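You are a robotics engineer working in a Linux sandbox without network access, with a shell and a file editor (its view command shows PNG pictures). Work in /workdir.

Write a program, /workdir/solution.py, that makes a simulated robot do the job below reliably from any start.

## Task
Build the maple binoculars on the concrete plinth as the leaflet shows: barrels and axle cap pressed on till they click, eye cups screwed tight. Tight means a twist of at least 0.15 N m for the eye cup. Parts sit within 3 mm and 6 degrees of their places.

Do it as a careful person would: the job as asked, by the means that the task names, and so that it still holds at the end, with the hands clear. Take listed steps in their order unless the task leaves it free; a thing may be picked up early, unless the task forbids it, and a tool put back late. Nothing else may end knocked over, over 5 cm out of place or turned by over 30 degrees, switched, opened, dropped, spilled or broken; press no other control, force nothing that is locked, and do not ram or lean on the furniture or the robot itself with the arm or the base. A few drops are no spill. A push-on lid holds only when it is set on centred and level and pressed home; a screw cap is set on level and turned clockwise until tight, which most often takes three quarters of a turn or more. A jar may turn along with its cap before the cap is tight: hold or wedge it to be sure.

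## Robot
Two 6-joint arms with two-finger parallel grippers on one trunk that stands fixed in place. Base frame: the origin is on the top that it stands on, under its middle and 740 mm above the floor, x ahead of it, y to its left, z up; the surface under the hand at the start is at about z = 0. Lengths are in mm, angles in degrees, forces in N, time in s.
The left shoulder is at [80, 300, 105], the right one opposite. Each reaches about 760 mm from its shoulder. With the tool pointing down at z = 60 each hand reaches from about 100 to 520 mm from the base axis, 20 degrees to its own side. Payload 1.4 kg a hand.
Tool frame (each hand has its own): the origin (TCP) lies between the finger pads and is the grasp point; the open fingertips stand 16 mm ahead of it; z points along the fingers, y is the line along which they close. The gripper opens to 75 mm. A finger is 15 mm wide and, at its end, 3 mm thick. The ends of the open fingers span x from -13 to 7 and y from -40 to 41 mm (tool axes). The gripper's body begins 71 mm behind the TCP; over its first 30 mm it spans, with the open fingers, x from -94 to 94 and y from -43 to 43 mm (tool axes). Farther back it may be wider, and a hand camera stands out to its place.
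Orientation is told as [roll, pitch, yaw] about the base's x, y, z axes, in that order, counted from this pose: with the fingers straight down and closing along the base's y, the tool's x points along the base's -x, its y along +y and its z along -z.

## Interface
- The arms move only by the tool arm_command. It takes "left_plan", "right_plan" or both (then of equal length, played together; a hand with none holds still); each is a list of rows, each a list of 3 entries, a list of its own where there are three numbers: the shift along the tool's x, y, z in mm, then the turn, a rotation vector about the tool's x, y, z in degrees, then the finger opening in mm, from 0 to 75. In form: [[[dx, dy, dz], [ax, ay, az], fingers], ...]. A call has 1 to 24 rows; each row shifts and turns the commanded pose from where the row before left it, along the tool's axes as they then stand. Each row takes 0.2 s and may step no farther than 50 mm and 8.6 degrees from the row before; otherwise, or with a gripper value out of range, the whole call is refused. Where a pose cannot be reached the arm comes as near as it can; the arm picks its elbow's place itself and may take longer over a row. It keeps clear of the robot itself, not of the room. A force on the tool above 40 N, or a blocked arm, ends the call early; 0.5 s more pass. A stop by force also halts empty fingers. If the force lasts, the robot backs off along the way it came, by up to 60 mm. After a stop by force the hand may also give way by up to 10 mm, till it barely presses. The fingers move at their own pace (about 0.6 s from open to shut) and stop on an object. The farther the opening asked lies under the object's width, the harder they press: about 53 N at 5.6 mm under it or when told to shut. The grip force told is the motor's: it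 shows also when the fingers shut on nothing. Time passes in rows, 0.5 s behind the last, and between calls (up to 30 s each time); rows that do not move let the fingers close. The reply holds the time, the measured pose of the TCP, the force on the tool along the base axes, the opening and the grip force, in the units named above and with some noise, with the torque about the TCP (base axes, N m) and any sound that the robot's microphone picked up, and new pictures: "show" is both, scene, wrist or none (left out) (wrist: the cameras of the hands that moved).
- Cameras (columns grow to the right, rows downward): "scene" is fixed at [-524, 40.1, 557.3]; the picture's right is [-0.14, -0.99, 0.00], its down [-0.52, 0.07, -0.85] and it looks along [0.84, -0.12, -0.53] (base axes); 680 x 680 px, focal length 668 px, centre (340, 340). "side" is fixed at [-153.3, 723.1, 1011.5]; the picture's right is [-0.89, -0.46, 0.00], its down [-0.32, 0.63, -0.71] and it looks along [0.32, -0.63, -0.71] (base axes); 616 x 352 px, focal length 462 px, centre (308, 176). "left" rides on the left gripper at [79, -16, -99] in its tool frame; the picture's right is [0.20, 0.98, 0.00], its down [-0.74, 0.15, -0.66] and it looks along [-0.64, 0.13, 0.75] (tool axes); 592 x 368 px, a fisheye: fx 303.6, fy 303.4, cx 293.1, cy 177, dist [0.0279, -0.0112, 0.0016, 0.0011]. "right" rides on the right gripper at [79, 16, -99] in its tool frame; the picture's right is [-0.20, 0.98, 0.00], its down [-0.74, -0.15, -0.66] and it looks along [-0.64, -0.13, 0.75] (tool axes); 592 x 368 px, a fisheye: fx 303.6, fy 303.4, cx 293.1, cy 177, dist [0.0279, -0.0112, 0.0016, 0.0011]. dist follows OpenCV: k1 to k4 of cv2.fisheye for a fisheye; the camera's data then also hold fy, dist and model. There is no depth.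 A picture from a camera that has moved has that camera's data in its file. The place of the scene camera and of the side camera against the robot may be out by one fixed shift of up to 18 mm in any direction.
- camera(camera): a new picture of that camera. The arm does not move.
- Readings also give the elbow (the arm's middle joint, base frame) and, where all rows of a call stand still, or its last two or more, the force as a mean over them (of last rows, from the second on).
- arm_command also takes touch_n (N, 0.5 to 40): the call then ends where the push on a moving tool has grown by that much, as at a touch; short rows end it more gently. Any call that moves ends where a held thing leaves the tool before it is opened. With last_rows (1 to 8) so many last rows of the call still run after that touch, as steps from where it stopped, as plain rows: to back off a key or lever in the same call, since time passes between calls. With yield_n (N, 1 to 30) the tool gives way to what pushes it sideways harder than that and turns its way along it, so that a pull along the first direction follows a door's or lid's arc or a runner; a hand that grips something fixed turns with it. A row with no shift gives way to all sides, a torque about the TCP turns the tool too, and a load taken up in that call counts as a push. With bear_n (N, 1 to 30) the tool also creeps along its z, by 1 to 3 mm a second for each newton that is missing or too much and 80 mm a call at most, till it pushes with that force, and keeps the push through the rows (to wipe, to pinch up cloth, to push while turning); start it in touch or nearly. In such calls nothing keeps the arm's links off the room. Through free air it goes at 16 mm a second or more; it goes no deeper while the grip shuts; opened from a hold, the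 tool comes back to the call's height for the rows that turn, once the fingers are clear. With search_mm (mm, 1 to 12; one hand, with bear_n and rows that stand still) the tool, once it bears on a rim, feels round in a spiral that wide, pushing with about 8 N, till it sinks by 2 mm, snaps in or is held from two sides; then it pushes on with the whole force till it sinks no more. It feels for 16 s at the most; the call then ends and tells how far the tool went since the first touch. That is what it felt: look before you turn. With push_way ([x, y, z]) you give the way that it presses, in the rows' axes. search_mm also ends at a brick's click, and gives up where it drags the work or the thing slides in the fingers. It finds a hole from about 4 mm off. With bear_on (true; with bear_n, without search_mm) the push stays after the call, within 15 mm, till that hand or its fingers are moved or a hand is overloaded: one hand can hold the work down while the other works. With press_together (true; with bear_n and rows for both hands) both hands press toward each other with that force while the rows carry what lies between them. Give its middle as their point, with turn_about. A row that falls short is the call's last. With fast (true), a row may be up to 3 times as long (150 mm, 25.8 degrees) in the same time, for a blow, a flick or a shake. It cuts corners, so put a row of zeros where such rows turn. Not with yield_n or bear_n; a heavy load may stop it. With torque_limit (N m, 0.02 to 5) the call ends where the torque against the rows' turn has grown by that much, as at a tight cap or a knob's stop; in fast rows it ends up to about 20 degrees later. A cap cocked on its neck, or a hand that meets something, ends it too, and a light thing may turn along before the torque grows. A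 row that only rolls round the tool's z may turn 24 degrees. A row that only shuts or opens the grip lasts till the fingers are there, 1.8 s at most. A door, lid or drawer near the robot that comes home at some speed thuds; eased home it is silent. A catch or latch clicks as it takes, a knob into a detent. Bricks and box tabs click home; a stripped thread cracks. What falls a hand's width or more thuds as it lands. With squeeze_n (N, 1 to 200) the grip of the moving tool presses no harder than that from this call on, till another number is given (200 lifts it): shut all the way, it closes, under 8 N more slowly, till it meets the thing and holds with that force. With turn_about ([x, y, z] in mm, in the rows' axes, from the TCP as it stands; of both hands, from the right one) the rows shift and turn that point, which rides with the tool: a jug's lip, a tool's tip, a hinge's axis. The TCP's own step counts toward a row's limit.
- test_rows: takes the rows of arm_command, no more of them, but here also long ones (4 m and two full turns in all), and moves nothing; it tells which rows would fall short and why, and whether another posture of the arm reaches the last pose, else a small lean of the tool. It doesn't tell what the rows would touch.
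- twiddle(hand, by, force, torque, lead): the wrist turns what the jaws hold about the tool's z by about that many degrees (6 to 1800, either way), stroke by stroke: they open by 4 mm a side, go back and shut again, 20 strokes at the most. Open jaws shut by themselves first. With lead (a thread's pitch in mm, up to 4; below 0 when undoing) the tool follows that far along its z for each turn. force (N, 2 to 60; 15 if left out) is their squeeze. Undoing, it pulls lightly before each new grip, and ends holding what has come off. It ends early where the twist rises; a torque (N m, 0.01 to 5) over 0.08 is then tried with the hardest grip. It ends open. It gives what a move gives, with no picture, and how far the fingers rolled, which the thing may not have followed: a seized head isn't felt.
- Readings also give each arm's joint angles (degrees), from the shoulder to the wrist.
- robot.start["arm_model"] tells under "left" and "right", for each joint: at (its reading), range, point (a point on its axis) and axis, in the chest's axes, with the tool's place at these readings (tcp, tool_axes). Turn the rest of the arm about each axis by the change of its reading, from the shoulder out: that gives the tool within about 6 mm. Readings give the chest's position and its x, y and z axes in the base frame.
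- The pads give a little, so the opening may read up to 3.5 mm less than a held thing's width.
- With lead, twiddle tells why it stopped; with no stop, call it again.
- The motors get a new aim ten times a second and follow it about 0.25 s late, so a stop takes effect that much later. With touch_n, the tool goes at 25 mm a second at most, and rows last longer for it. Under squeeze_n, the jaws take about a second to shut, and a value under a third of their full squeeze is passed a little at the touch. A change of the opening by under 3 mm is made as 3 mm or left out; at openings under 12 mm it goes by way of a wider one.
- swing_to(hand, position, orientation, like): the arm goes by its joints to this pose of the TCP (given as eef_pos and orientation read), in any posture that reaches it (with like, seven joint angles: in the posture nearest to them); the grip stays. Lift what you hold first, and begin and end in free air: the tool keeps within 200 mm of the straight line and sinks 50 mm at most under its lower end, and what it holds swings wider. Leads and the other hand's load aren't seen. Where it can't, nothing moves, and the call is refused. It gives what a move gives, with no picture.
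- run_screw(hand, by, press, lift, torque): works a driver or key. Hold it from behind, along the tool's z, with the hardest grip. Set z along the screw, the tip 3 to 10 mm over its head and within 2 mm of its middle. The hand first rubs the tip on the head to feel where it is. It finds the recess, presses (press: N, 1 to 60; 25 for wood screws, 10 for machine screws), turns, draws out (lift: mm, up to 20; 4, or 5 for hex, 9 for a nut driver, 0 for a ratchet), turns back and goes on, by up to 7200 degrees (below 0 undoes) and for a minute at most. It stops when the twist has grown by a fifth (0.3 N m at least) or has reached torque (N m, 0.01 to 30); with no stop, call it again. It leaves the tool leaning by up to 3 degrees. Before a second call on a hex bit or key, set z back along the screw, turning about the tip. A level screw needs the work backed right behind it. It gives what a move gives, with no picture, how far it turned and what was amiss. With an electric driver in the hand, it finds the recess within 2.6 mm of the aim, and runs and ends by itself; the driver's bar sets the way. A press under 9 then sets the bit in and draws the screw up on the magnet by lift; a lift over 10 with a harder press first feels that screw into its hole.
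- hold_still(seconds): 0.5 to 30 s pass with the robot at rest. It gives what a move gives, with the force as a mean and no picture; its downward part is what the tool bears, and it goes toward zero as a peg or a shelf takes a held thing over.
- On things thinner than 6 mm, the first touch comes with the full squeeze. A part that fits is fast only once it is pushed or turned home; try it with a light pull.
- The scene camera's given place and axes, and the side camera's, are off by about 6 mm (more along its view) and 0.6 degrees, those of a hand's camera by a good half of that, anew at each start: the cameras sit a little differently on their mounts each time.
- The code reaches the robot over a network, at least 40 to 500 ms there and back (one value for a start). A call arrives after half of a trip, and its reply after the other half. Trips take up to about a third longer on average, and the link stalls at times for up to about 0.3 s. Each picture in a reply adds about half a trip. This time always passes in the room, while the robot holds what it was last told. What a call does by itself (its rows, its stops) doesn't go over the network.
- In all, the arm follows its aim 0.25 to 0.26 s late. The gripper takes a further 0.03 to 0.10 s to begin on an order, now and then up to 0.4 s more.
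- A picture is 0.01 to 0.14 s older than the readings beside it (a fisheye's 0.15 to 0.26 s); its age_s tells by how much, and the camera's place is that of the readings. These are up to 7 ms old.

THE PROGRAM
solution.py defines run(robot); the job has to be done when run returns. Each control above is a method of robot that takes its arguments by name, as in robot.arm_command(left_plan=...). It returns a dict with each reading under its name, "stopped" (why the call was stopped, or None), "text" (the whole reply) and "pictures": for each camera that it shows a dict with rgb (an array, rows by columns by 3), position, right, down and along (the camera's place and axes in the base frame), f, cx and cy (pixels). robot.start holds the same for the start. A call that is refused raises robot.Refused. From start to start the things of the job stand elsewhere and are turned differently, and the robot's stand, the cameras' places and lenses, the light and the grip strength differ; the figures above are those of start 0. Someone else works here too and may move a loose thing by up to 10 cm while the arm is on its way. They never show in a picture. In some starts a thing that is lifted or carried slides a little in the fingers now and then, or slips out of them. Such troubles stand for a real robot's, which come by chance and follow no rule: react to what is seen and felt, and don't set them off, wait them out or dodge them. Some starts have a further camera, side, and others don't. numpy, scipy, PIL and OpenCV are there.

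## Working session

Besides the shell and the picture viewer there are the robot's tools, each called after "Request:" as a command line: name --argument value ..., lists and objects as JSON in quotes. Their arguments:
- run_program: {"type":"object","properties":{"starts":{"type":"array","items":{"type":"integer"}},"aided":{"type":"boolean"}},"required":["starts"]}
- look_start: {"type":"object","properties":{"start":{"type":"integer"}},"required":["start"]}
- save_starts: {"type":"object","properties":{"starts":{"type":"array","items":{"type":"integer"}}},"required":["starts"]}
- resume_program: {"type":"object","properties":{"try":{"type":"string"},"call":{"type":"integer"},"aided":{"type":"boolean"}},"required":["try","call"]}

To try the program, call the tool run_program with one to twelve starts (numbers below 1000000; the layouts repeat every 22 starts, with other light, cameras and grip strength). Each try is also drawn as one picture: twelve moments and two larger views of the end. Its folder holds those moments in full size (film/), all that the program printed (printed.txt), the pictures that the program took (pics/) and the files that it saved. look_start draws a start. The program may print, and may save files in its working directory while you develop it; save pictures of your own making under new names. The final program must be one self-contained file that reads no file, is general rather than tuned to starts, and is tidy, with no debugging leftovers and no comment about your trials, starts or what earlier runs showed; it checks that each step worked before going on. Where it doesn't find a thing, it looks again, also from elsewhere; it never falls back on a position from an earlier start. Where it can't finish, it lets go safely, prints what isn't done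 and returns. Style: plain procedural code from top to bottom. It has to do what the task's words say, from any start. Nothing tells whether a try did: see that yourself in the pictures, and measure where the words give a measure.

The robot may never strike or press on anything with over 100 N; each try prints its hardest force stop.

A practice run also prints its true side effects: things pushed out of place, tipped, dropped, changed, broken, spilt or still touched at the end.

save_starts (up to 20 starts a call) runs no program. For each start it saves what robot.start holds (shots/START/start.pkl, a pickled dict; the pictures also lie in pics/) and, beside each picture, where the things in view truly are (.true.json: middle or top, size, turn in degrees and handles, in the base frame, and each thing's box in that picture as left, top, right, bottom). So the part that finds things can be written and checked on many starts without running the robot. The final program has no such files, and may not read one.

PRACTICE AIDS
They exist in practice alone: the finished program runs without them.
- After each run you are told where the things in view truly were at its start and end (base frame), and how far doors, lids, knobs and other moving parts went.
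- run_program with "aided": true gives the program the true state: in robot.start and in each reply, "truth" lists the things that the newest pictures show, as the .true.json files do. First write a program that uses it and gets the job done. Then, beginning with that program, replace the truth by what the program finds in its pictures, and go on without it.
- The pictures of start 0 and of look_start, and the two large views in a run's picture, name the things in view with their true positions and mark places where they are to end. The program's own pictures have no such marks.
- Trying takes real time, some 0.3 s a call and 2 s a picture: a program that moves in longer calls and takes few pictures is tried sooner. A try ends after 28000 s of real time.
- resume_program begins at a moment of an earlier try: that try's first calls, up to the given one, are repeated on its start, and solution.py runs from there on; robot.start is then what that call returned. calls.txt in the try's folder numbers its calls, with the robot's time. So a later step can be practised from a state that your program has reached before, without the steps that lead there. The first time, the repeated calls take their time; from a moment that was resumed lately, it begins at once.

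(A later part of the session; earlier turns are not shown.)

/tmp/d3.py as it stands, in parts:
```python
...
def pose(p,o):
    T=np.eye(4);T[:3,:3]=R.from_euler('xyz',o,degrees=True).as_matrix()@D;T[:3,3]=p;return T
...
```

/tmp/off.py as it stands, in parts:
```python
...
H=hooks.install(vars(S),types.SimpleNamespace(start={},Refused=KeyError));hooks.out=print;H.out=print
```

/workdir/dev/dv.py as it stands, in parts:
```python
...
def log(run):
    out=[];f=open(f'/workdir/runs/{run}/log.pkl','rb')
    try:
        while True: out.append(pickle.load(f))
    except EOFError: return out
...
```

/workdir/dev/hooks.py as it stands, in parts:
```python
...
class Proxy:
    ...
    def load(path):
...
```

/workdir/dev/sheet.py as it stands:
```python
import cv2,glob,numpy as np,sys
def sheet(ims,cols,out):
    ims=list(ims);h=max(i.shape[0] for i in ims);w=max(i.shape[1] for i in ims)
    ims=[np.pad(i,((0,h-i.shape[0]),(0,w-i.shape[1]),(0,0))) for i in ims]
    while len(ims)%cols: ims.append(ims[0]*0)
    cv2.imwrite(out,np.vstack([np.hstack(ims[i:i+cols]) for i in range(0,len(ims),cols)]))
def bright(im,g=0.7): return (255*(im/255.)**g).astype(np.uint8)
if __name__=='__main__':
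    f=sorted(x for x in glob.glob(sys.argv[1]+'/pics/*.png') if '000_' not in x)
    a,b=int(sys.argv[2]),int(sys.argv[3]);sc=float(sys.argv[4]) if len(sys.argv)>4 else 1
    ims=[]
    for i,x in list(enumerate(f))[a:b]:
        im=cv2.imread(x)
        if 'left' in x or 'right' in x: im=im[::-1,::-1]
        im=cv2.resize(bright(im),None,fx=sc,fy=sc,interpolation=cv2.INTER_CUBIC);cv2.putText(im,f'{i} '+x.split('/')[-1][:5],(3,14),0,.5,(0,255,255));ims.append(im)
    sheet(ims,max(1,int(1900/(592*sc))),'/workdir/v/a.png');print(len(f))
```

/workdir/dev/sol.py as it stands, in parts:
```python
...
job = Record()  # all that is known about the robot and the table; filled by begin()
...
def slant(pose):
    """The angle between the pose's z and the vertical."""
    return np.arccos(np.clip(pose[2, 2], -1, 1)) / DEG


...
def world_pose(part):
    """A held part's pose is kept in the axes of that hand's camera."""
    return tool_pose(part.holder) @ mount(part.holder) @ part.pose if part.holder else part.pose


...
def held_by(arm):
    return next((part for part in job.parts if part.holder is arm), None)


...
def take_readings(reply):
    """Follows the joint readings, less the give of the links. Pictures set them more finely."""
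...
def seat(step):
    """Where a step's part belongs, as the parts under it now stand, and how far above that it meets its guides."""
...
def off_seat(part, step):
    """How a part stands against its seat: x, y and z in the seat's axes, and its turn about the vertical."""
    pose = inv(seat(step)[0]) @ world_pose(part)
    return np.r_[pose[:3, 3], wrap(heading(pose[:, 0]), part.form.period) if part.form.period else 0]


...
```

```bash
cd /workdir/runs; for d in 038_*; do echo == $d; grep -E "PLACED (barrel|bridge)|slide_home" $d/log.txt | awk '/PLACED barrel/{f=1} f{print} /PLACED bridge/{exit}' | cut -c1-170; done
```

```text
== 038_start22
[352] carry_out -> PLACED barrel [ 0.07 -0.01  0.93  0.  ] slant 0.8
[390] carry_out -> PLACED barrel [ 0.21 -0.19  1.04  0.  ] slant 1.4
[427]   slide_home -> al/ac [-0.6   0.37] over-top -22.0 over-seat 1.1 tilt [ 0.02 -0.06] yaw -0.1 F [-0.9, -0.6, -0.7] w 40.3 
[430] carry_out -> PLACED bridge [-0.71  1.    1.09 -0.12] slant 1.0
== 038_start24
[334] carry_out -> PLACED barrel [0.5  0.48 1.13 0.  ] slant 1.3
[385] carry_out -> PLACED barrel [-0.23 -0.4   1.49  0.  ] slant 1.9
[410]   slide_home -> al/ac [-0.54 -1.22] over-top -21.6 over-seat 0.7 tilt [0.16 0.41] yaw -0.2 F [1.5, 1.5, 2.8] w 40.2 
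[414] carry_out -> PLACED bridge [ 1.18  0.6   0.51 -0.01] slant 1.7
== 038_start26
[301] carry_out -> PLACED barrel [-0.61 -0.84  1.39  0.  ] slant 1.4
[339] carry_out -> PLACED barrel [-0.14  0.05  1.93  0.  ] slant 1.1
[428]   slide_home -> al/ac [ 0.38 -1.46] over-top -23.1 over-seat 0.7 tilt [-0.26  0.29] yaw 0.4 F [-1.9, 0.2, 1.7] w 40.2 
[432] carry_out -> PLACED bridge [-0.38 -0.27  1.21  0.54] slant 0.7
== 038_start28
[286] carry_out -> PLACED barrel [-0.27 -0.53  1.33  0.  ] slant 1.7
[320] carry_out -> PLACED barrel [-0.36 -0.59  0.96  0.  ] slant 0.8
[349]   slide_home -> al/ac [-0.49  0.25] over-top -22.1 over-seat 1.1 tilt [ 0.3  -0.27] yaw 0.2 F [0.6, 1.3, 1.2] w 40.3 
[353] carry_out -> PLACED bridge [-1.12  0.58  0.8   0.84] slant 1.3
== 038_start29
[275] carry_out -> PLACED barrel [0.52 0.2  1.5  0.  ] slant 1.4
[317] carry_out -> PLACED barrel [-0.47 -0.12  0.61  0.  ] slant 0.7
[479]   slide_home -> al/ac [-0.31 -0.85] over-top -23.2 over-seat 1.1 tilt [-0.13 -0.14] yaw -0.3 F [-0.7, 0.6, 1.4] w 6.6 
[483] carry_out -> PLACED bridge [0.08 0.36 1.12 0.04] slant 0.2
== 038_start30
[338] carry_out -> PLACED barrel [ 0.4  -0.41  0.21  0.  ] slant 0.6
[377] carry_out -> PLACED barrel [ 0.42 -0.42  0.62  0.  ] slant 1.5
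[417]   slide_home -> al/ac [-0.68  1.64] over-top -21.4 over-seat 1.1 tilt [ 0.   -0.13] yaw -0.0 F [2.0, 0.1, 1.5] w 40.3 
[421] carry_out -> PLACED bridge [ 1.43 -0.83  0.97 -0.26] slant 0.5
== 038_start33
[352] carry_out -> PLACED barrel [0.13 0.31 1.14 0.  ] slant 1.3
[387] carry_out -> PLACED barrel [0.54 0.11 0.69 0.  ] slant 1.4
[414]   slide_home -> al/ac [ 0.32 -2.72] over-top -22.6 over-seat 1.2 tilt [-0.15  0.06] yaw -1.6 F [-0.3, 0.0, 2.3] w 40.3 
[418] carry_out -> PLACED bridge [-1.38  0.06  1.74  0.24] slant 1.3
== 038_start34
[335] carry_out -> PLACED barrel [-0.08  0.32  1.37  0.  ] slant 0.9
[396] carry_out -> PLACED barrel [-0.16 -0.23  1.02  0.  ] slant 0.8
[435]   slide_home -> al/ac [-0.35  0.7 ] over-top -22.7 over-seat 0.7 tilt [ 0.04 -0.39] yaw 0.2 F [3.2, 0.7, 3.2] w 6.8 
[439] carry_out -> PLACED bridge [ 0.14 -0.4   0.6   0.42] slant 1.0
== 038_start35
[288] carry_out -> PLACED barrel [0.08 0.74 1.11 0.  ] slant 1.7
[329] carry_out -> PLACED barrel [-0.35  0.76  0.62  0.  ] slant 1.5
[362]   slide_home -> al/ac [-0.35  1.16] over-top -22.3 over-seat 0.9 tilt [0.01 0.29] yaw -0.8 F [0.3, -0.8, 2.3] w 40.5 
[366] carry_out -> PLACED bridge [-0.99  0.64  0.82 -0.65] slant 1.3
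== 038_start36
[277] carry_out -> PLACED barrel [0.15 0.43 1.16 0.  ] slant 1.9
[312] carry_out -> PLACED barrel [0.47 0.2  1.02 0.  ] slant 1.0
[351]   slide_home -> al/ac [-0.13 -2.59] over-top -22.7 over-seat 1.0 tilt [-0.04  0.05] yaw -0.8 F [-3.2, -2.2, -0.3] w 40.2 
[355] carry_out -> PLACED bridge [-0.6  -0.73  1.31  0.63] slant 1.3
== 038_start38
[287] carry_out -> PLACED barrel [0.54 0.18 1.09 0.  ] slant 1.9
[329] carry_out -> PLACED barrel [-0.47 -0.22  0.98  0.  ] slant 1.7
[416]   slide_home -> al/ac [ 0.1  -1.08] over-top -22.4 over-seat 1.1 tilt [-0.36 -0.02] yaw 0.6 F [-1.1, -2.2, 1.4] w 40.3 
[420] carry_out -> PLACED bridge [-0.67 -0.24  1.47  0.38] slant 1.3
== 038_start41
[273] carry_out -> PLACED barrel [-0.69 -0.57  1.47  0.  ] slant 1.3
[316] carry_out -> PLACED barrel [-0.86 -0.31  0.85  0.  ] slant 0.9
[391]   slide_home -> al/ac [-0.84 -0.98] over-top -23.2 over-seat 0.7 tilt [ 0.  -0.1] yaw 0.2 F [0.2, -0.8, 1.7] w 40.2 
[395] carry_out -> PLACED bridge [-0.92 -0.33  0.98  0.28] slant 0.6
```

```bash
cd /workdir; cat src/1_base.py | sed -n 95,241p; cat /tmp/off.py
```

```text
    return np.arccos(np.clip(pose[2, 2], -1, 1)) / DEG


def grid(*axes):
    return np.stack(np.meshgrid(*axes, indexing="ij"), -1).reshape(-1, len(axes)).astype(float)


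# ---------------------------------------------------------------- the shapes of the parts

AROUND = turn(2, np.arange(1, 360, 2))[:, :2, 0]
CHAMFER = 0.4


def solid(z0, z1, r0, r1=None, x=(0, 0), y=0, narrow=0.0, holes=(), chamfers=(CHAMFER, CHAMFER)):
    """A layer of a part: all within a radius of a flat core, less round holes (x, radius).

    The radius goes from r0 at the bottom to r1 at the top, and loses narrow per mm of x.
    The outer edges at the bottom and at the top lose the chamfers.
    """
    return Record(z0=z0, z1=z1, r0=r0, r1=r0 if r1 is None else r1, x0=x[0], x1=x[1], y=y,
                  narrow=narrow, holes=holes, chamfers=chamfers)


def side_distance(layer, points):
    x, y, z = points[..., 0], np.abs(points[..., 1]), points[..., 2]
    core = np.minimum(np.maximum(x - 1.08 * layer.narrow * y, layer.x0), layer.x1)
    radius = layer.r0 - layer.narrow * (core - layer.x0)
    if layer.r1 != layer.r0:
        radius = radius + np.interp(z, [layer.z0, layer.z1], [0, layer.r1 - layer.r0])
    return np.hypot(x - core, np.maximum(y - layer.y, 0)) - radius


def distance_to(layers, points):
    """The signed distance of points from a shape whose holes are filled."""
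    nearest = np.full(points.shape[:-1], np.inf)
    for layer in layers:
        side = side_distance(layer, points)
        level = np.maximum(layer.z0 - points[..., 2], points[..., 2] - layer.z1)
        both = np.hypot(np.maximum(side, 0), np.maximum(level, 0))
        nearest = np.minimum(nearest, both + np.minimum(np.maximum(side, level), 0))
    return nearest


def filled(layers, points):
    result = np.zeros(len(points), bool)
    for layer in layers:
        inside = (side_distance(layer, points) < 0) & (points[:, 2] > layer.z0) & (points[:, 2] < layer.z1)
        for x, radius in layer.holes:
            inside &= np.hypot(points[:, 0] - x, points[:, 1]) > radius
        result |= inside
    return result


def outline(layer, radius):
    """The points of a layer's outline that face the directions AROUND."""
    x = np.where(AROUND[:, 0] > layer.narrow, layer.x1, layer.x0)
    core = np.c_[x, np.sign(AROUND[:, 1]) * layer.y]
    return core + AROUND * (radius - layer.narrow * (x - layer.x0))[:, None]


def spread(loop, z, spacing):
    """Evenly spaced points on a closed line at height z, with their tangents."""
    loop = np.vstack([loop, loop[:1]])
    length = np.r_[0, np.cumsum(norm(np.diff(loop, axis=0), axis=1))]
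    count = int(np.clip(length[-1] / spacing, 12, 110))
    at = (np.arange(count) + 0.5) * length[-1] / count
    before, after = (np.c_[np.interp(at + d, length, loop[:, 0]), np.interp(at + d, length, loop[:, 1]),
                           np.full(count, z)] for d in (-0.3, 0.3))
    return (before + after) / 2, unit(after - before) * length[-1] / count


def rims(layers):
    """Points on a shape's edges, tangents as long as their spacing, and for outer corners the faces' normals and chamfer."""
    found = []
    for layer in layers:
        for z, radius, outer in zip((layer.z0, layer.z1), (layer.r0, layer.r1), layer.chamfers):
            for loop, chamfer in [(outline(layer, radius), outer)] + [(AROUND * r + [x, 0], CHAMFER) for x, r in layer.holes]:
                on, along = spread(loop, z, 2.5)
                faces = np.stack([np.cross(unit(along), UP), np.tile(UP, (len(on), 1))], 1)
                signs = grid((-1, 1), (-1, 1))
                inside = np.array([filled(layers, on - (sign * [0.5, 0.1]) @ faces) for sign in signs]).T
                faces *= (inside @ signs * (inside.sum(1, keepdims=True) == 1))[..., None]
                edge = inside.sum(1) % 2 == 1
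                found.append((on[edge], along[edge], faces[edge], np.full((edge.sum(), 1), chamfer)))
    return [np.concatenate(column) for column in zip(*found)]


def packing(layers):
    """Balls that cover a shape's surface, as rows of x, y, z and radius."""
    rows = []
    for layer in layers:
        radius = max(layer.r0, layer.r1)
        spans = ((layer.x0 - radius, layer.x1 + radius), (-layer.y - radius, layer.y + radius), (layer.z0, layer.z1))
        rows.append(grid(*[np.linspace(a + 3, b - 3, int((b - a) / 9) + 2) if b - a > 9 else [(a + b) / 2]
                           for a, b in spans]))
    centres = np.vstack(rows)
    centres = centres[np.abs(distance_to(layers, centres) + 4) < 5]
    return np.c_[centres, np.full(len(centres), 5)]


def shape(colour, layers, period=0, lying=None):
    """A kind of part. It looks alike every period degrees about its z (0: round).

    lying is its slant and the height of its origin when it rests on its side.
    """
    hulls = [np.vstack([np.c_[outline(layer, r)[::6], np.full(30, z)]
                        for z, r in ((layer.z0, layer.r0), (layer.z1, layer.r1))]) for layer in layers]
    skin = np.vstack(hulls)
    middle = (skin.min(0) + skin.max(0)) / 2
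    return Record(colour=colour, layers=layers, period=period, lying=lying, height=layers[-1].z1,
                  rims=rims(layers), hulls=hulls, body=[hull for hull, layer in zip(hulls, layers) if layer.r0 + layer.y > 5],
                  balls=packing(layers), skin=skin, middle=middle, size=norm(skin - middle, axis=1).max())


def ring(colour, radius, height):
    return shape(colour, [solid(0, height, radius, holes=[(0, 4.4)], chamfers=(0.4, 0.7))], lying=(90, radius))


BARREL_X, PIN_X = 52, 32  # from the middle of the plinth to a barrel and to an eyepiece pin
SHAPES = {
    "plinth": shape("concrete", [
        solid(0, 22, 4.2, x=(-90.8, 90.8), y=40.8, chamfers=(0.1, 0)),
        solid(22, 32, 4.2, x=(-90.8, 90.8), y=40.8, holes=[(-BARREL_X, 28.5), (BARREL_X, 28.5)])], period=180),
    "lens hood": shape("walnut", [
        solid(0, 25.7, 27.9, holes=[(0, 18)]), solid(25.7, 32.9, 23.4, holes=[(0, 21.2)], chamfers=(0, 0.2))], lying=(90, 28)),
    "lens": shape("blue", [solid(0, 15, 20.5, chamfers=(1, 1.3))], lying=(90, 20.5)),
    "barrel": shape("maple", [
        solid(0, 15.2, 27.9, 28, holes=[(0, 24.6)], chamfers=(0.2, 0)), solid(15.2, 19.4, 28, 28.1),
        solid(19.4, 52, 28.1, 21.8, chamfers=(0, 0.7)), solid(52, 75, 8, chamfers=(0, 1.3))], lying=(100.6, 31.1)),
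    "bridge": shape("walnut", [
        solid(0, 10, 20.7, x=(-BARREL_X, BARREL_X), holes=[(-BARREL_X, 8.6), (BARREL_X, 8.6)], chamfers=(0.4, 0.6)),
        solid(10, 19, 3.9, x=(-30, -30), chamfers=(0, 1.2)), solid(10, 19, 3.9, x=(30, 30), chamfers=(0, 1.2)),
        solid(10, 74, 3.75, chamfers=(0, 1.2))], period=180),
    "prism housing": shape("maple", [
        solid(0, 31.8, 23.8, x=(0, 20), narrow=0.37, chamfers=(0.1, 0.5)),
        solid(31.8, 78, 3.75, x=(20, 20), chamfers=(0, 1.5))], period=360),
    "yoke": shape("walnut", [
        solid(0, 11, 14.8, x=(-PIN_X, PIN_X), holes=[(-PIN_X, 4.6), (0, 4.6), (PIN_X, 4.6)], chamfers=(0.4, 0.6))], period=180),
    "focus ring": ring("walnut", 13.1, 13),
    "dioptre ring": ring("red", 13.1, 12),
    "axle cap": shape("brass", [solid(0, 10.3, 7.8), solid(10.3, 14.3, 7.8, 4.8)], lying=(90, 8)),
    "long eyepiece": ring("maple", 11.95, 25.9),
    "short eyepiece": ring("maple", 11.95, 13.8),
    "eye cup": shape("black", [
        solid(0, 10, 13.2, holes=[(0, 4.35)]), solid(10, 17.8, 12.8, 15.6, holes=[(0, 9)])], lying=(82, 13)),
}
PAIRED = ("lens hood", "lens", "barrel", "prism housing", "eye cup")
import numpy as np,cv2;import sys,os,time;sys.path.insert(0,'/workdir/dev');os.makedirs('/tmp/w',exist_ok=True);os.chdir('/tmp/w')
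import sol as S,hooks,types
H=hooks.install(vars(S),types.SimpleNamespace(start={},Refused=KeyError));hooks.out=print;H.out=print
```

```bash
cd /workdir; cat > /tmp/sl.py <<'E'
exec(open('/tmp/off.py').read())
from dv import *
import glob
for run,snap,a,b in (('038_start29','0375',362,373),('038_start29','0437',424,435),('038_start38',None,358,369),('038_start26',None,370,381),('038_start41',None,348,359)):
    if not snap: snap=[f for f in sorted(glob.glob(f'/workdir/runs/{run}/st/*set_aside*'))][0].split('/')[-1][:4]
    H.load(f'{run}/st/{snap}_set_aside');arm=S.job.working;part=S.held_by(arm);step=S.job.steps[6]
    L=log(run);print(run,[ (q.name,q.pose[:3,3].round(1),round(S.slant(q.pose),1)) for q in S.job.parts if q.built and q.name in('barrel',)])
    for n,name,kw,r in L:
        if a<=n<=b and 'right_joint angles' in r:
            arm.aim=None;S.take_readings(r);w=S.world_pose(part)
            print('  ',n,name,S.off_seat(part,step),'tilt',(S.inv(S.seat(step)[0])@w)[:2,2]/S.DEG,r[arm.name+'_force'])
E
python3 /tmp/sl.py
```

```text
038_start29 [('barrel', array([441.8, 161. ,  48.2]), np.float64(0.9)), ('barrel', array([339.5, 177.4,  48.7]), np.float64(2.0))]
   362 arm_command [ 1.18 -0.84 21.1   0.02] tilt [ 1.3  -0.48] [0.8, -0.2, 0.6]
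   363 arm_command [-0.01 -0.13  4.01  0.15] tilt [-0.42  0.09] [1.4, -1.1, 2.1]
   364 arm_command [-0.53 -0.24  3.44  0.02] tilt [-0.3   0.11] [-1.3, 0.9, 2.6]
   365 arm_command [-0.67 -0.02  2.58  1.29] tilt [-0.47 -0.42] [1.0, 0.7, 1.7]
   366 arm_command [-0.24  0.42  3.05  0.82] tilt [-0.39  0.06] [-3.8, 1.5, -1.3]
   367 arm_command [-0.08  0.89  2.43  1.1 ] tilt [-0.29  0.12] [-2.3, 0.8, 0.6]
   368 arm_command [-0.12 -0.25  2.49 -0.07] tilt [-0.3   0.07] [-1.6, 0.9, 0.1]
   369 arm_command [ 0.39  0.13  3.22 -0.19] tilt [-0.48  0.12] [0.7, -1.4, 2.3]
   370 arm_command [ 0.46  0.37  2.61 -0.06] tilt [-0.4   0.05] [-3.7, 1.6, -0.2]
   371 arm_command [-0.13 -0.35  2.71 -0.01] tilt [-0.49 -0.22] [-1.2, 1.4, 0.8]
   372 arm_command [ 0.4  -0.13  2.43  0.06] tilt [-0.33  0.02] [-1.7, 1.1, -0.4]
   373 swing_to [ 0.31 -0.44  2.61  0.02] tilt [-0.4   0.13] [1.0, -0.6, -0.9]
038_start29 [('barrel', array([442.5, 161.3,  48.3]), np.float64(0.9)), ('barrel', array([338.3, 177.5,  48.9]), np.float64(1.8))]
   424 arm_command [ 0.04  0.77 19.87  0.01] tilt [ 1.54 -0.39] [1.9, -1.6, 1.5]
   425 arm_command [-0.72  0.35  1.93 -0.02] tilt [-0.11  0.07] [1.9, -1.0, 1.7]
   426 arm_command [-0.88 -0.2   1.92 -0.21] tilt [-0.11  0.03] [-0.1, 0.3, 2.4]
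   427 arm_command [-0.89 -0.27  1.49 -0.12] tilt [-0.11  0.07] [1.5, 0.1, 1.9]
   428 arm_command [-0.66  0.59  1.5   0.11] tilt [-0.13  0.03] [0.5, -0.2, 2.5]
   429 arm_command [-0.66  1.03  1.46 -0.3 ] tilt [-0.05  0.16] [2.5, -1.0, 2.5]
   430 arm_command [-0.08  0.56  1.29 -1.57] tilt [-0.02 -0.19] [-0.9, 0.2, 0.1]
   431 arm_command [ 0.22  1.05  1.35 -0.59] tilt [-0.09 -0.14] [-0.8, 1.2, 1.0]
   432 arm_command [-0.1  -0.31  1.54 -0.72] tilt [-0.23 -0.25] [0.9, 0.0, 2.6]
   433 arm_command [ 0.28  1.29  0.92 -0.46] tilt [-0.12 -0.19] [1.0, -1.0, 2.5]
   434 arm_command [ 0.13  0.29  1.58 -0.23] tilt [-0.3  -0.34] [1.3, 0.7, 2.5]
   435 swing_to [ 0.21  0.61  1.57 -0.17] tilt [-0.28 -0.25] [0.6, -0.3, 0.9]
038_start38 [('barrel', array([ 174. , -130.4,   48.9]), np.float64(2.0)), ('barrel', array([ 271.3, -170.4,   48.9]), np.float64(1.7))]
   358 arm_command [-0.08  1.1  18.07 -0.01] tilt [0.71 2.41] [1.3, 0.8, -0.2]
   359 arm_command [-0.51 -0.34  1.58 -0.01] tilt [-0.01 -0.35] [0.2, 0.2, 1.1]
   360 arm_command [-0.2  -0.46  1.59 -0.02] tilt [-0.11 -0.31] [-0.2, 0.1, 2.0]
   361 arm_command [-0.89  0.1   1.58 -0.11] tilt [-0.11 -0.4 ] [0.4, -0.5, 3.4]
   362 arm_command [-0.31 -1.11  2.4   3.23] tilt [ 0.02 -0.86] [-0.3, 0.5, 2.5]
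   363 arm_command [0.61 0.22 1.52 0.44] tilt [-0.2  -0.12] [-0.7, -1.9, -0.1]
   364 arm_command [0.26 0.37 1.51 0.54] tilt [-0.2  -0.12] [0.2, 0.2, 3.0]
   365 arm_command [0.26 0.37 1.51 0.54] tilt [-0.2  -0.12] [1.9, 0.9, 4.1]
   366 arm_command [0.15 0.36 2.08 1.23] tilt [-0.45 -0.76] [-0.2, 0.0, 1.7]
   367 arm_command [ 0.27 -1.31  1.34 -1.33] tilt [-0.44  0.01] [-0.3, -0.4, 1.3]
   368 arm_command [-0.01 -0.73  1.35 -0.73] tilt [-0.32 -0.07] [0.1, 0.1, 2.1]
   369 swing_to [-0.02 -0.73  1.69 -0.73] tilt [-0.36 -0.16] [0.3, -0.1, -0.8]
038_start26 [('barrel', array([ 341.4, -184. ,   49.1]), np.float64(1.8)), ('barrel', array([ 413.9, -259.1,   49.3]), np.float64(1.2))]
   370 arm_command [-0.2   0.99 18.79  0.24] tilt [0.54 1.31] [-2.7, -0.6, -2.0]
   371 arm_command [-0.38 -0.01  1.95  0.16] tilt [-0.18 -0.23] [-0.4, -0.4, 1.6]
   372 arm_command [-0.88  0.27  1.94  0.26] tilt [-0.18 -0.23] [-0.6, -0.2, 1.2]
   373 arm_command [-1.53  0.48  1.49  1.07] tilt [ 0.02 -0.22] [4.4, 1.2, 4.3]
   374 arm_command [-0.88  0.68  1.54 -0.22] tilt [ 0.01 -0.02] [2.8, 0.6, 2.6]
   375 arm_command [-0.87  0.62  1.92 -0.12] tilt [-0.37 -0.7 ] [-0.1, -1.3, 0.9]
   376 arm_command [-1.81  1.34  1.93  0.98] tilt [-0.21 -0.71] [0.0, -1.3, 0.7]
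   377 arm_command [-1.14 -0.07  1.47 -1.58] tilt [0.02 0.  ] [1.0, 0.4, 1.5]
   378 arm_command [-0.74  0.8   1.82  0.1 ] tilt [-0.2 -0.7] [-0.9, -1.2, 1.0]
   379 arm_command [-1.79 -0.38  1.56 -2.31] tilt [-0.33  0.12] [-0.6, -1.2, 1.4]
   380 arm_command [-0.07 -1.1   1.55 -2.98] tilt [-0.25 -0.02] [1.1, -0.6, 2.0]
   381 swing_to [-0.58 -0.9   2.09 -2.78] tilt [-0.29 -0.08] [0.5, 0.1, 0.5]
038_start41 [('barrel', array([ 372.1, -250.6,   49.2]), np.float64(1.6)), ('barrel', array([ 445.8, -324. ,   48.6]), np.float64(0.8))]
   348 arm_command [ 0.6   0.47 18.39  0.01] tilt [0.97 1.14] [0.6, -0.9, -0.5]
   349 arm_command [-0.64 -0.07  2.24  0.16] tilt [-0.2  -0.46] [-1.6, -1.9, -0.4]
   350 arm_command [ 0.09 -0.12  2.28  0.06] tilt [-0.27 -0.53] [0.6, 0.6, 1.4]
   351 arm_command [-0.61 -1.43  1.57 -1.87] tilt [-0.26 -0.21] [-2.1, -1.0, -1.8]
   352 arm_command [-0.14  0.18  1.71 -0.02] tilt [-0.13 -0.55] [1.2, -0.5, 1.8]
   353 arm_command [ 0.2  -1.11  1.66 -1.08] tilt [-0.3 -0.3] [-0.5, 0.1, 0.0]
   354 arm_command [-0.05 -0.97  1.65 -0.96] tilt [-0.23 -0.33] [-3.2, 0.7, 0.2]
   355 arm_command [ 1.03 -0.55  1.96 -0.56] tilt [-0.22 -0.32] [2.4, 0.9, 2.6]
   356 arm_command [-0.1   0.32  1.51  0.48] tilt [ 0.01 -0.39] [3.7, 0.4, 2.1]
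   357 arm_command [ 0.25 -0.71  1.45 -0.86] tilt [-0.16 -0.23] [2.4, 0.4, 2.3]
   358 arm_command [-0.82  0.37  1.83 -0.05] tilt [-0.54 -0.78] [0.7, 0.7, 0.7]
   359 swing_to [-0.38 -0.03  1.83 -0.15] tilt [-0.54 -0.78] [0.5, 1.0, -0.4]
```

```bash
cd /workdir/runs; ls 038_start24 | head -30; cat 038_start24/printed.txt | head -30; grep -v "stops so far" 038_start24/log.txt | awk '/=== 4 barrel/{f=1} f{print} /=== 6 /{exit}' | grep -v "settle\|look l\|look r" | cut -c1-210 | head -80
```

```text
calls.txt
film
film.png
inch.pkl
log.pkl
log.txt
ov
pics
printed.txt
solution.py
st
152 Trying again: the short eyepiece is not where it was.
227 Trying again: the lens is not where it was.
344 Trying again: the right arm was stopped on its way.
346 Trying again: the barrel has slipped out.
1056 Trying again: the grip on the eye cup has failed.
1066 Trying again: the grip on the eye cup has failed.
1082 Trying again: the grip on the eye cup has failed.
1093 Trying again: the grip on the eye cup has failed.
1105 Trying again: the grip on the eye cup has failed.
1114 Trying again: the grip on the eye cup has failed.
1114 dev budget
calls 1114 looks 289 real 3332 cpu 73 ['#344 stopped in row 5 (right hand): the held thing left the tool; the ']
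[295] carry_out === 4 barrel cpu 32 real 736
[295]  pick right barrel7 at [ 274. -462.] slant 0 w 16 cost 2.8 tilt 17 q [-37.  -6. 123.  47.   3.   7.] -> [ 312. -291.   47.] slant 0 q [  2. -11. 116.  59.  -1.  -3.]
[307]  pick -> width 14.7 in hand off plan [-1.59 -1.29  0.11 -0.29 -1.07 -0.31]
[307]  put_on barrel
[313]   level_out -> al/ac [-0.56 -0.47] over-top 3.6 over-seat 10.9 tilt [0.47 0.05] yaw 0.0 F [0.3, 1.6, -0.8] w 14.7
[313]   engage barrel
[324]    line_up -> PECK want [-0.   -0.04] got [-0.28  0.02] yaw 0.00 0.00
[325]    dip -> al/ac [-0.47 -0.54] over-top -1.6 over-seat 5.7 tilt [1.46 0.23] yaw 0.0 F [-2.7, 0.5, 0.1] w 14.7 
[326]    dip -> al/ac [-0.63  0.21] over-top -1.5 over-seat 5.8 tilt [1.54 0.26] yaw 0.0 F [-4.7, -0.9, 0.5] w 14.7 
   !! #329  heard: snap
[330]    press_home -> al/ac [-0.96 -0.63] over-top -6.6 over-seat 0.7 tilt [2.49 0.36] yaw 0.0 F [-1.9, 0.3, -1.1] w 14.7 True
[330]   engage -> al/ac [-0.96 -0.63] over-top -6.6 over-seat 0.7 tilt [2.49 0.36] yaw 0.0 F [-1.9, 0.3, -1.1] w 14.7
[334]   find_on_guides -> 0.83 [0.5  0.48 1.13 0.  ]
[334] carry_out -> PLACED barrel [0.5  0.48 1.13 0.  ] slant 1.3
[334] carry_out === 5 barrel cpu 34 real 827
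[334]  pick right barrel11 at [ 326. -580.] slant 0 w 16 cost 3.3 tilt 17 q [-47.  19.  95.  50.   0.  -1.] -> [ 233. -224.   48.] slant 0 q [ 26. -24. 125.  66.   8.  30.]
   !! #344 stopped in row 5 (right hand): the held thing left the tool; the commanded pose is now the measured one stopped in row 5 (right hand): the held thing left the tool; the commanded pose is now the meas
[344] PRINT Trying again: the right arm was stopped on its way.
[346] PRINT Trying again: the barrel has slipped out.
[347] search ['barrel']
[349] carry_out === 5 barrel cpu 35 real 854
[349]  pick right barrel11 at [ 325. -579.] slant 0 w 16 cost 4.5 tilt 17 q [-45.  23.  89.  64.  17.  74.] -> [ 233. -224.   48.] slant 0 q [ 26. -25. 125.  65.   6.  25.]
[360]  pick -> width 14.7 in hand off plan [ 0.18 -1.73  0.51  0.37 -0.47  0.02]
[360]  put_on barrel
[368]   level_out -> al/ac [-0.21 -0.37] over-top 5.0 over-seat 12.3 tilt [-0.04  0.05] yaw 0.0 F [-1.1, 1.1, -2.3] w 14.7
[368]   engage barrel
[375]    line_up -> PECK want [ 0.03 -0.01] got [-0.    0.04] yaw 0.00 0.00
[376]    dip -> al/ac [0.58 0.  ] over-top -1.6 over-seat 5.7 tilt [1.4  1.33] yaw 0.0 F [-4.7, -1.0, 1.6] w 14.7 
[377]    dip -> al/ac [0.59 0.49] over-top -1.8 over-seat 5.5 tilt [1.78 1.65] yaw 0.0 F [-2.5, -1.1, 2.5] w 14.7 
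   !! #380  heard: snap
[381]    press_home -> al/ac [-0.76 -0.32] over-top -6.4 over-seat 0.9 tilt [2.42 2.19] yaw 0.0 F [-2.8, -2.2, -1.5] w 14.7 True
[381]   engage -> al/ac [-0.76 -0.32] over-top -6.4 over-seat 0.9 tilt [2.42 2.19] yaw 0.0 F [-2.8, -2.2, -1.5] w 14.7
[385]   find_on_guides -> 0.83 [-0.23 -0.4   1.49  0.  ]
[385] carry_out -> PLACED barrel [-0.23 -0.4   1.49  0.  ] slant 1.9
[385] carry_out === 6 bridge cpu 36 real 946
```

```bash
cd /workdir/runs; grep -v "stops so far" 038_start22/log.txt | awk '/=== 10 focus/{f=1} f{print} /=== 11 /{exit}' | grep -v "settle" | cut -c1-190 | grep -v "look . 18 HELD" | head -90; grep -n -B12 -A12 "no free way" 038_start22/log.txt | cut -c1-190
```

```text
[582] carry_out === 10 focus ring cpu 44 real 1263
[582]  pick left focus ring10 at [226. 167.] slant 0 w 26 cost 7.6 tilt 25 q [-50. -10. 138.  49. -24. -79.] -> [220. -65. 154.] slant 0 q [-67.  17.  74.  64.  -3.  -9.]
[587]   look l 18  
[589]   look l 18  rin10:98
[595]   look l 18  rin10:98
[596]  pick -> width 24.1 in hand off plan [-1.33  1.33 -0.31  0.1  -1.14  0.06]
[596]  put_on focus ring
[604]   level_out -> al/ac [-0.06 -0.75] over-top 3.3 over-seat 25.6 tilt [ 0.11 -0.09] yaw 0.0 F [1.1, -0.3, -0.3] w 24.1
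[604]   engage focus ring
[624]    line_up -> PECK want [-0.1  -0.04] got [-0.3  -0.09] yaw 0.00 0.00
[625]    dip -> al/ac [-0.07 -0.96] over-top -2.0 over-seat 20.1 tilt [ 0.98 -0.63] yaw 0.0 F [-0.4, 1.0, -1.3] w 24.1 
[626]    dip -> al/ac [ 0.   -0.69] over-top -1.9 over-seat 20.2 tilt [ 0.97 -0.63] yaw 0.0 F [-1.1, 1.4, -0.5] w 24.1 
[627]    dip -> al/ac [-1.26 -0.56] over-top 6.5 over-seat 28.6 tilt [-0.23 -0.22] yaw 0.0 F [-0.4, 0.1, -1.1] w 24.1 
[632]    line_up -> PECK want [1.02 0.01] got [0.78 0.08] yaw 0.00 0.00
[633]    dip -> al/ac [0.98 0.1 ] over-top -0.7 over-seat 21.4 tilt [ 0.63 -0.82] yaw 0.0 F [0.7, -2.0, 2.2] w 24.1 
[634]    dip -> al/ac [ 0.67 -0.84] over-top -0.7 over-seat 21.4 tilt [ 0.62 -0.82] yaw 0.0 F [-0.1, -0.9, 1.7] w 24.1 
[635]    dip -> al/ac [-0.06 -0.38] over-top 5.7 over-seat 27.8 tilt [-0.29 -0.52] yaw 0.0 F [1.3, -0.2, 0.6] w 24.1 
[638]    line_up -> PECK want [1.62 0.01] got [1.77 0.04] yaw 0.00 0.00
[639]    dip -> al/ac [ 1.64 -1.14] over-top -1.8 over-seat 20.2 tilt [ 0.68 -0.85] yaw 0.0 F [-0.6, 2.1, -0.5] w 24.1 
[640]    dip -> al/ac [ 1.56 -1.33] over-top -1.7 over-seat 20.3 tilt [ 0.63 -0.94] yaw 0.0 F [-0.1, 3.6, -1.6] w 24.1 
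[641]    dip -> al/ac [ 0.23 -0.87] over-top 5.5 over-seat 27.5 tilt [-0.37 -0.59] yaw 0.0 F [1.8, -3.3, 2.8] w 24.1 
[646]    line_up -> PECK want [ 1.42 -0.64] got [ 1.44 -0.54] yaw 0.00 0.00
[647]    dip -> al/ac [ 1.49 -0.77] over-top -1.2 over-seat 20.9 tilt [ 0.66 -0.67] yaw 0.0 F [0.4, -0.6, 0.5] w 24.1 
[648]    dip -> al/ac [ 1.34 -1.66] over-top -1.6 over-seat 20.5 tilt [ 0.64 -0.67] yaw 0.0 F [0.8, -2.6, 4.5] w 24.1 
[649]    dip -> al/ac [ 0.73 -0.87] over-top 4.8 over-seat 26.8 tilt [-0.28 -0.46] yaw 0.0 F [2.3, -6.9, 5.6] w 24.1 
[657]    line_up -> PECK want [3.26 0.54] got [3.16 0.57] yaw 0.00 0.00
[658]    dip -> al/ac [3.11 0.6 ] over-top -0.6 over-seat 21.4 tilt [ 0.22 -1.42] yaw 0.0 F [0.2, -1.2, 1.9] w 24.1 
[659]    dip -> al/ac [3.2  0.94] over-top -0.6 over-seat 21.5 tilt [ 0.19 -1.51] yaw 0.0 F [-0.1, 0.7, 0.4] w 24.1 
[660]    dip -> al/ac [1.85 2.15] over-top 7.4 over-seat 29.5 tilt [-0.92 -1.18] yaw 0.0 F [-1.6, 1.0, -0.6] w 24.1 
[681]    line_up -> PECK want [1.16 0.71] got [1.45 0.64] yaw 0.00 0.00
[682]    dip -> al/ac [0.88 0.83] over-top -2.7 over-seat 19.3 tilt [ 1.15 -1.19] yaw 0.0 F [-0.2, 1.2, -1.4] w 24.1 
[682]   engage -> al/ac [0.88 0.83] over-top -2.7 over-seat 19.3 tilt [ 1.15 -1.19] yaw 0.0 F [-0.2, 1.2, -1.4] w 24.1
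[683]   slide_home -> al/ac [1.36 0.52] over-top -22.3 over-seat -0.2 tilt [0.06 0.36] yaw 0.0 F [-0.1, -2.2, 1.9] w 24.1 
[686]    look l 18  bri1:88 yok3:85 hou6:78 rin10:64 hou8:91 pli0:100
[686]   find_on_guides -> 0.64 [ 0.36 -0.23  2.52  0.  ]
[686] PRINT Trying again: the focus ring has stuck above its seat.
[687] carry_out === 10 focus ring cpu 48 real 1547
[687]  pick left focus ring10 at [218. -63.] slant 0 w 26 cost 7.3 tilt 25 q [-69.  17.  74.  66.  -7. -19.] -> [218. -63. 154.] slant 0 q [-69.  17.  74.  65.  -7. -19.]
[690]   look l 18  bri1:79 yok3:94 hou6:89 hou8:95 bar14:85 pli0:99 rin10:55
[692]   look l 18  bri1:89 yok3:96 hou6:93 hou8:96 bar14:86 pli0:99 rin10:59
[702]   look l 18  bri1:95 yok3:94 hou6:89 hou8:94 bar14:93 pli0:100 rin10:65
[703]  pick -> width 25.2 in hand off plan [-1.92  2.11 -0.24 -0.04 -0.69 -0.29]
[703]  put_on focus ring
[711]   level_out -> al/ac [-0.38 -0.46] over-top 5.4 over-seat 27.4 tilt [-0.37 -0.19] yaw 0.0 F [-0.1, 0.6, 0.0] w 25.2
[711]   engage focus ring
[729]    line_up -> PECK want [ 0.19 -0.  ] got [0.22 0.08] yaw 0.00 0.00
[730]    dip -> al/ac [ 1.42 -0.62] over-top -5.3 over-seat 16.7 tilt [ 0.95 -1.27] yaw 0.0 F [1.1, -6.0, 4.8] w 24.9 
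[730]   engage -> al/ac [ 1.42 -0.62] over-top -5.3 over-seat 16.7 tilt [ 0.95 -1.27] yaw 0.0 F [1.1, -6.0, 4.8] w 24.9
[731]   slide_home -> al/ac [ 0.76 -0.47] over-top -21.9 over-seat 0.1 tilt [-0.57  0.44] yaw 0.0 F [0.9, -2.1, 1.7] w 24.9 
[734]    look l 18  bri1:82 yok3:87 hou6:73 hou8:83 bar14:88 pli0:100 rin10:61
[734]   find_on_guides -> 0.52 [-0.41  0.8   0.5   0.  ]
[734] carry_out -> PLACED focus ring [-0.41  0.8   0.5   0.  ] slant 0.8
[734] carry_out === 11 dioptre ring cpu 51 real 1648
675-[1015]   look r 18  bri1:82 yok3:80 hou6:86 hou8:66 bar11:100 rin12:90 eye15:94 eye16:99 cap13:92 cup5:91 pli0:86 rin10:73
676-[1017]   settle 2 steps [-0.91 -0.15 -0.05  0.19 -0.08  0.33] -> [-0.02 -0.22 -0.23  0.   -0.69  1.29] 0.6
677-   !! #1019 stopped in row 13 (right hand): the torque grew by the amount asked; the commanded pose is now the measured one stopped in row 13 (right hand): the torque grew by the amount 
678-[1026]   turn_through -> False Tz [-0.13, 0.17, 0.16, 0.18, 0.22, 0.16, 0.14] w 28.7 grip 52.9 z 0.16
679-[1029]   look r 18  bri1:88 yok3:83 hou6:85 hou8:83 bar11:98 rin12:87 eye15:100 eye16:99 cap13:93 cup5:88 pli0:91 rin10:75
680-[1033]   settle 4 steps [-1.19 -1.43  0.33 -0.04 -0.35  0.16] -> [-0.47 -0.33  0.48  0.11 -0.6   0.23] 1.0
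681-   !! #1035 stopped in row 11 (right hand): the torque grew by the amount asked; the commanded pose is now the measured one stopped in row 11 (right hand): the torque grew by the amount 
682-[1044]   turn_through -> True Tz [-0.16, 0.19, 0.22, 0.25, 0.26, 0.32, 0.37, 0.44, 0.42] w 28.4 grip 53.0 z -0.14
683-[1048]   look r 18  yok3:85 hou6:84 hou8:87 eye15:86 eye16:88 cap13:80 cup5:92
684-[1048] carry_out -> PLACED eye cup [-0.38  1.28 -0.37  0.  ] slant 0.4
685-[1048] carry_out === 16 eye cup cpu 65 real 2903
686-[1048]  pick right eye cup17 at [-20. 195.] slant 0 w 31 cost 8.3 tilt 25 q [103.  46.  61.  59.  20.  55.] -> [198. -40. 180.] slant 0 q [ 60.  -7.  93.  70.  -8. -15.]
687:[1048] PRINT Trying again: the right arm finds no free way.
688-[1050] carry_out === 16 eye cup cpu 66 real 2907
689-[1050]  pick left eye cup17 at [-20. 195.] slant 0 w 31 cost 9.1 tilt 25 q [-139.  -28.  147.   62.  -24.  -95.] -> [198. -40. 180.] slant 0 q [-68.  12.  75.  69.   3.   5.]
690-[1056]   look l 18  bri1:100 hou6:100 bar11:83 pli0:95 hoo9:52
691-[1059]   look l 18  pli0:94 cup17:85
692-[1063]   settle 3 steps [ 2.2   0.56 -2.51  0.08 -0.19  0.25] -> [ 0.21 -0.09 -0.8  -0.53  0.26 -0.86] 1.1
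693-[1065]   look l 18  pli0:87 cup17:88
694-[1066]  pick -> width 28.7 in hand off plan [-0.74  1.31  1.07  0.65  0.14  0.42]
695-[1066]  put_on eye cup
696-[1070]   look l 18 HELD 76% step [ 0.13  0.06 -0.18 -0.16  0.37  0.08] bri1:82 hou6:64 hou8:68 rin12:66 eye15:56 eye16:96 cap13:57 bar14:91 pli0:100 cup17:77 rin10:72
697-[1073]   look l 18 HELD 77% step [ 0.46 -0.15 -0.69  0.32  2.08 -0.14] bri1:87 hou6:69 hou8:88 rin12:58 eye15:72 eye16:95 bar14:97 cup5:87 pli0:100 cup17:77 rin10:75
698-[1074]    settle 0 steps [ 0.66  1.01  0.43  0.05 -0.09  0.38] -> [ 0.66  1.01  0.43  0.05 -0.09  0.38] 0.8
699-[1074]   level_out -> al/ac [ 0.61 -1.04] over-top 4.1 over-seat 12.5 tilt [-0.   0.1] yaw 0.0 F [-0.2, -2.2, 2.1] w 28.7
```

```bash
cd /workdir/runs; cat /tmp/pk2.py; python3 /tmp/pk2.py 038 | cut -c1-260 | head -80
```

```text
import re,glob,sys,collections
rows=[]
for f in sorted(glob.glob('/workdir/runs/%s*/log.txt'%sys.argv[1])):
    cur=None
    for l in open(f):
        m=re.search(r'^\[(\d+)\]\s+pick (\w+) ([a-z ]+)\d+ at \[(.*?)\] slant (\d+) w (\d+) cost ([\d.]+) tilt (-?\d+)',l)
        if m: pk=m
        m=re.search(r'^\[(\d+)\]\s+engage ([a-z ]+)$',l)
        if m: cur=dict(run=f.split('/')[-2][-2:],name=m[2].strip(),tilt=int(pk[8]),cost=float(pk[7]),n0=int(m[1]),pecks=0,slid=0,end=None,ok=0);rows.append(cur)
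        if cur and not cur['end']:
            if 'PECK' in l: cur['pecks']+=1
            if 'SLID' in l: cur['slid']+=1
            if 'engage ->' in l or 'PRINT' in l: cur['end']=int(l[1:l.index(']')]);cur['ok']='engage ->' in l
by=collections.defaultdict(list)
for r in rows: by[r['name']].append(r)
for k,v in by.items():
    print(k,' | '.join('t%d c%.0f:%d%s%s(%d)'%(r['tilt'],r['cost'],r['pecks'],'s'*r['slid'],'' if r['ok'] else 'X',(r['end'] or r['n0'])-r['n0']) for r in sorted(v,key=lambda r:r['tilt'])))
lens hood t10 c6:1(5) | t17 c6:1(5) | t17 c6:1(7) | t17 c7:1(8) | t17 c7:1(10) | t17 c6:1(9) | t17 c7:1(10) | t17 c7:1(15) | t17 c6:1(7) | t17 c6:1(9) | t17 c6:1(14) | t17 c6:1(5) | t17 c6:1(15) | t17 c6:1(4) | t17 c6:1(15) | t17 c6:1s(15) | t17 c6:1(9) | t25 
lens t-12 c8:1(9) | t0 c7:1(8) | t17 c6:1(7) | t17 c7:1(11) | t17 c6:1(8) | t17 c6:1(2) | t17 c6:1(8) | t17 c6:1(5) | t17 c6:1(15) | t17 c6:1(8) | t17 c5:1(15) | t17 c5:1(5) | t17 c6:1(5) | t17 c6:1(5) | t17 c6:1(4) | t17 c6:1(3) | t17 c6:1(8) | t17 c6:1(12) |
barrel t10 c6:1(12) | t17 c4:1(15) | t17 c3:1(12) | t17 c3:1(17) | t17 c4:1(13) | t17 c3:1(15) | t17 c3:1(12) | t17 c3:1(9) | t17 c3:1(26) | t17 c4:1(15) | t17 c2:1(19) | t17 c2:1(13) | t17 c3:1(12) | t17 c3:1(17) | t17 c3:1(20) | t17 c3:1(9) | t17 c3:1(23) | 
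bridge t17 c4:1(15) | t17 c5:1(8) | t17 c5:1(5) | t17 c4:1(12) | t17 c5:1(9) | t17 c5:1(15) | t17 c4:1(3) | t17 c4:1(7) | t17 c4:1(13) | t17 c5:1(10) | t17 c4:1(7) | t17 c4:1(10) | t17 c4:1(2) | t25 c5:1(22) | t25 c4:1(15) | t25 c8:1(9) | t44 c10:1(11)
prism housing t10 c5:1(7) | t10 c5:1(30) | t10 c7:1(8) | t10 c7:1(14) | t10 c6:1(4) | t10 c6:1(11) | t10 c6:1(6) | t17 c5:1(9) | t17 c4:1(12) | t17 c5:1(2) | t17 c5:1(3) | t17 c4:1(12) | t17 c5:1(5) | t17 c5:1(8) | t17 c5:1(6) | t17 c4:1(5) | t17 c7:1(8) | t25
yoke t25 c17:1(18) | t25 c6:1(4) | t25 c7:1(25) | t25 c6:1(8) | t35 c10:1(28) | t35 c8:1(10) | t35 c7:2(18) | t35 c9:1(21) | t35 c12:1(18) | t35 c7:1(29) | t35 c14:1(12) | t40 c11:2(24)
focus ring t25 c8:6(78) | t25 c7:1(19) | t25 c8:1(7) | t25 c7:1(6) | t25 c7:1(9) | t25 c7:1(10) | t25 c7:1(7) | t25 c7:1(7) | t25 c7:1(15) | t25 c7:1(9) | t25 c7:1(7) | t35 c8:1(5) | t44 c9:1(14)
dioptre ring t25 c8:1(7) | t25 c7:1(8) | t25 c8:1(7) | t25 c7:1(10) | t25 c7:1(8) | t25 c7:1(27) | t25 c7:1(11) | t25 c7:1(11) | t35 c9:1(10) | t35 c7:1(7) | t40 c8:1(12) | t44 c9:1(5)
axle cap t25 c6:1(18) | t25 c8:1(11) | t25 c7:1(7) | t25 c7:1(9) | t25 c8:1(9) | t25 c7:1(13) | t25 c7:1(26) | t25 c7:1(7) | t25 c7:1(17) | t35 c8:1(11) | t35 c8:1(10) | t40 c8:1(7)
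long eyepiece t25 c7:1(7) | t25 c6:1(4) | t25 c6:1(15) | t25 c7:1(17) | t25 c6:1(7) | t25 c6:1(9) | t35 c7:1(8) | t35 c7:1(6) | t35 c6:1(8) | t35 c6:1(8) | t35 c8:1(7) | t40 c7:2(20)
short eyepiece t25 c7:1(15) | t25 c7:1(5) | t25 c6:1(4) | t25 c7:1(9) | t25 c6:1(8) | t25 c6:1(12) | t25 c6:1(4) | t25 c8:1(14) | t25 c6:1(18) | t35 c8:1(21) | t35 c8:1(13) | t40 c8:1(5)
eye cup t25 c5:1(8) | t25 c9:1(10) | t25 c5:1(5) | t25 c5:1(15) | t25 c5:2(20) | t25 c5:1(6) | t25 c5:1(10) | t25 c5:1(15) | t25 c5:1(11) | t25 c6:1(4) | t25 c5:1(15) | t25 c5:1(17) | t25 c4:1(9) | t25 c5:1(5) | t25 c5:1(11) | t25 c5:1(14) | t35 c6:1(13) | t35
```

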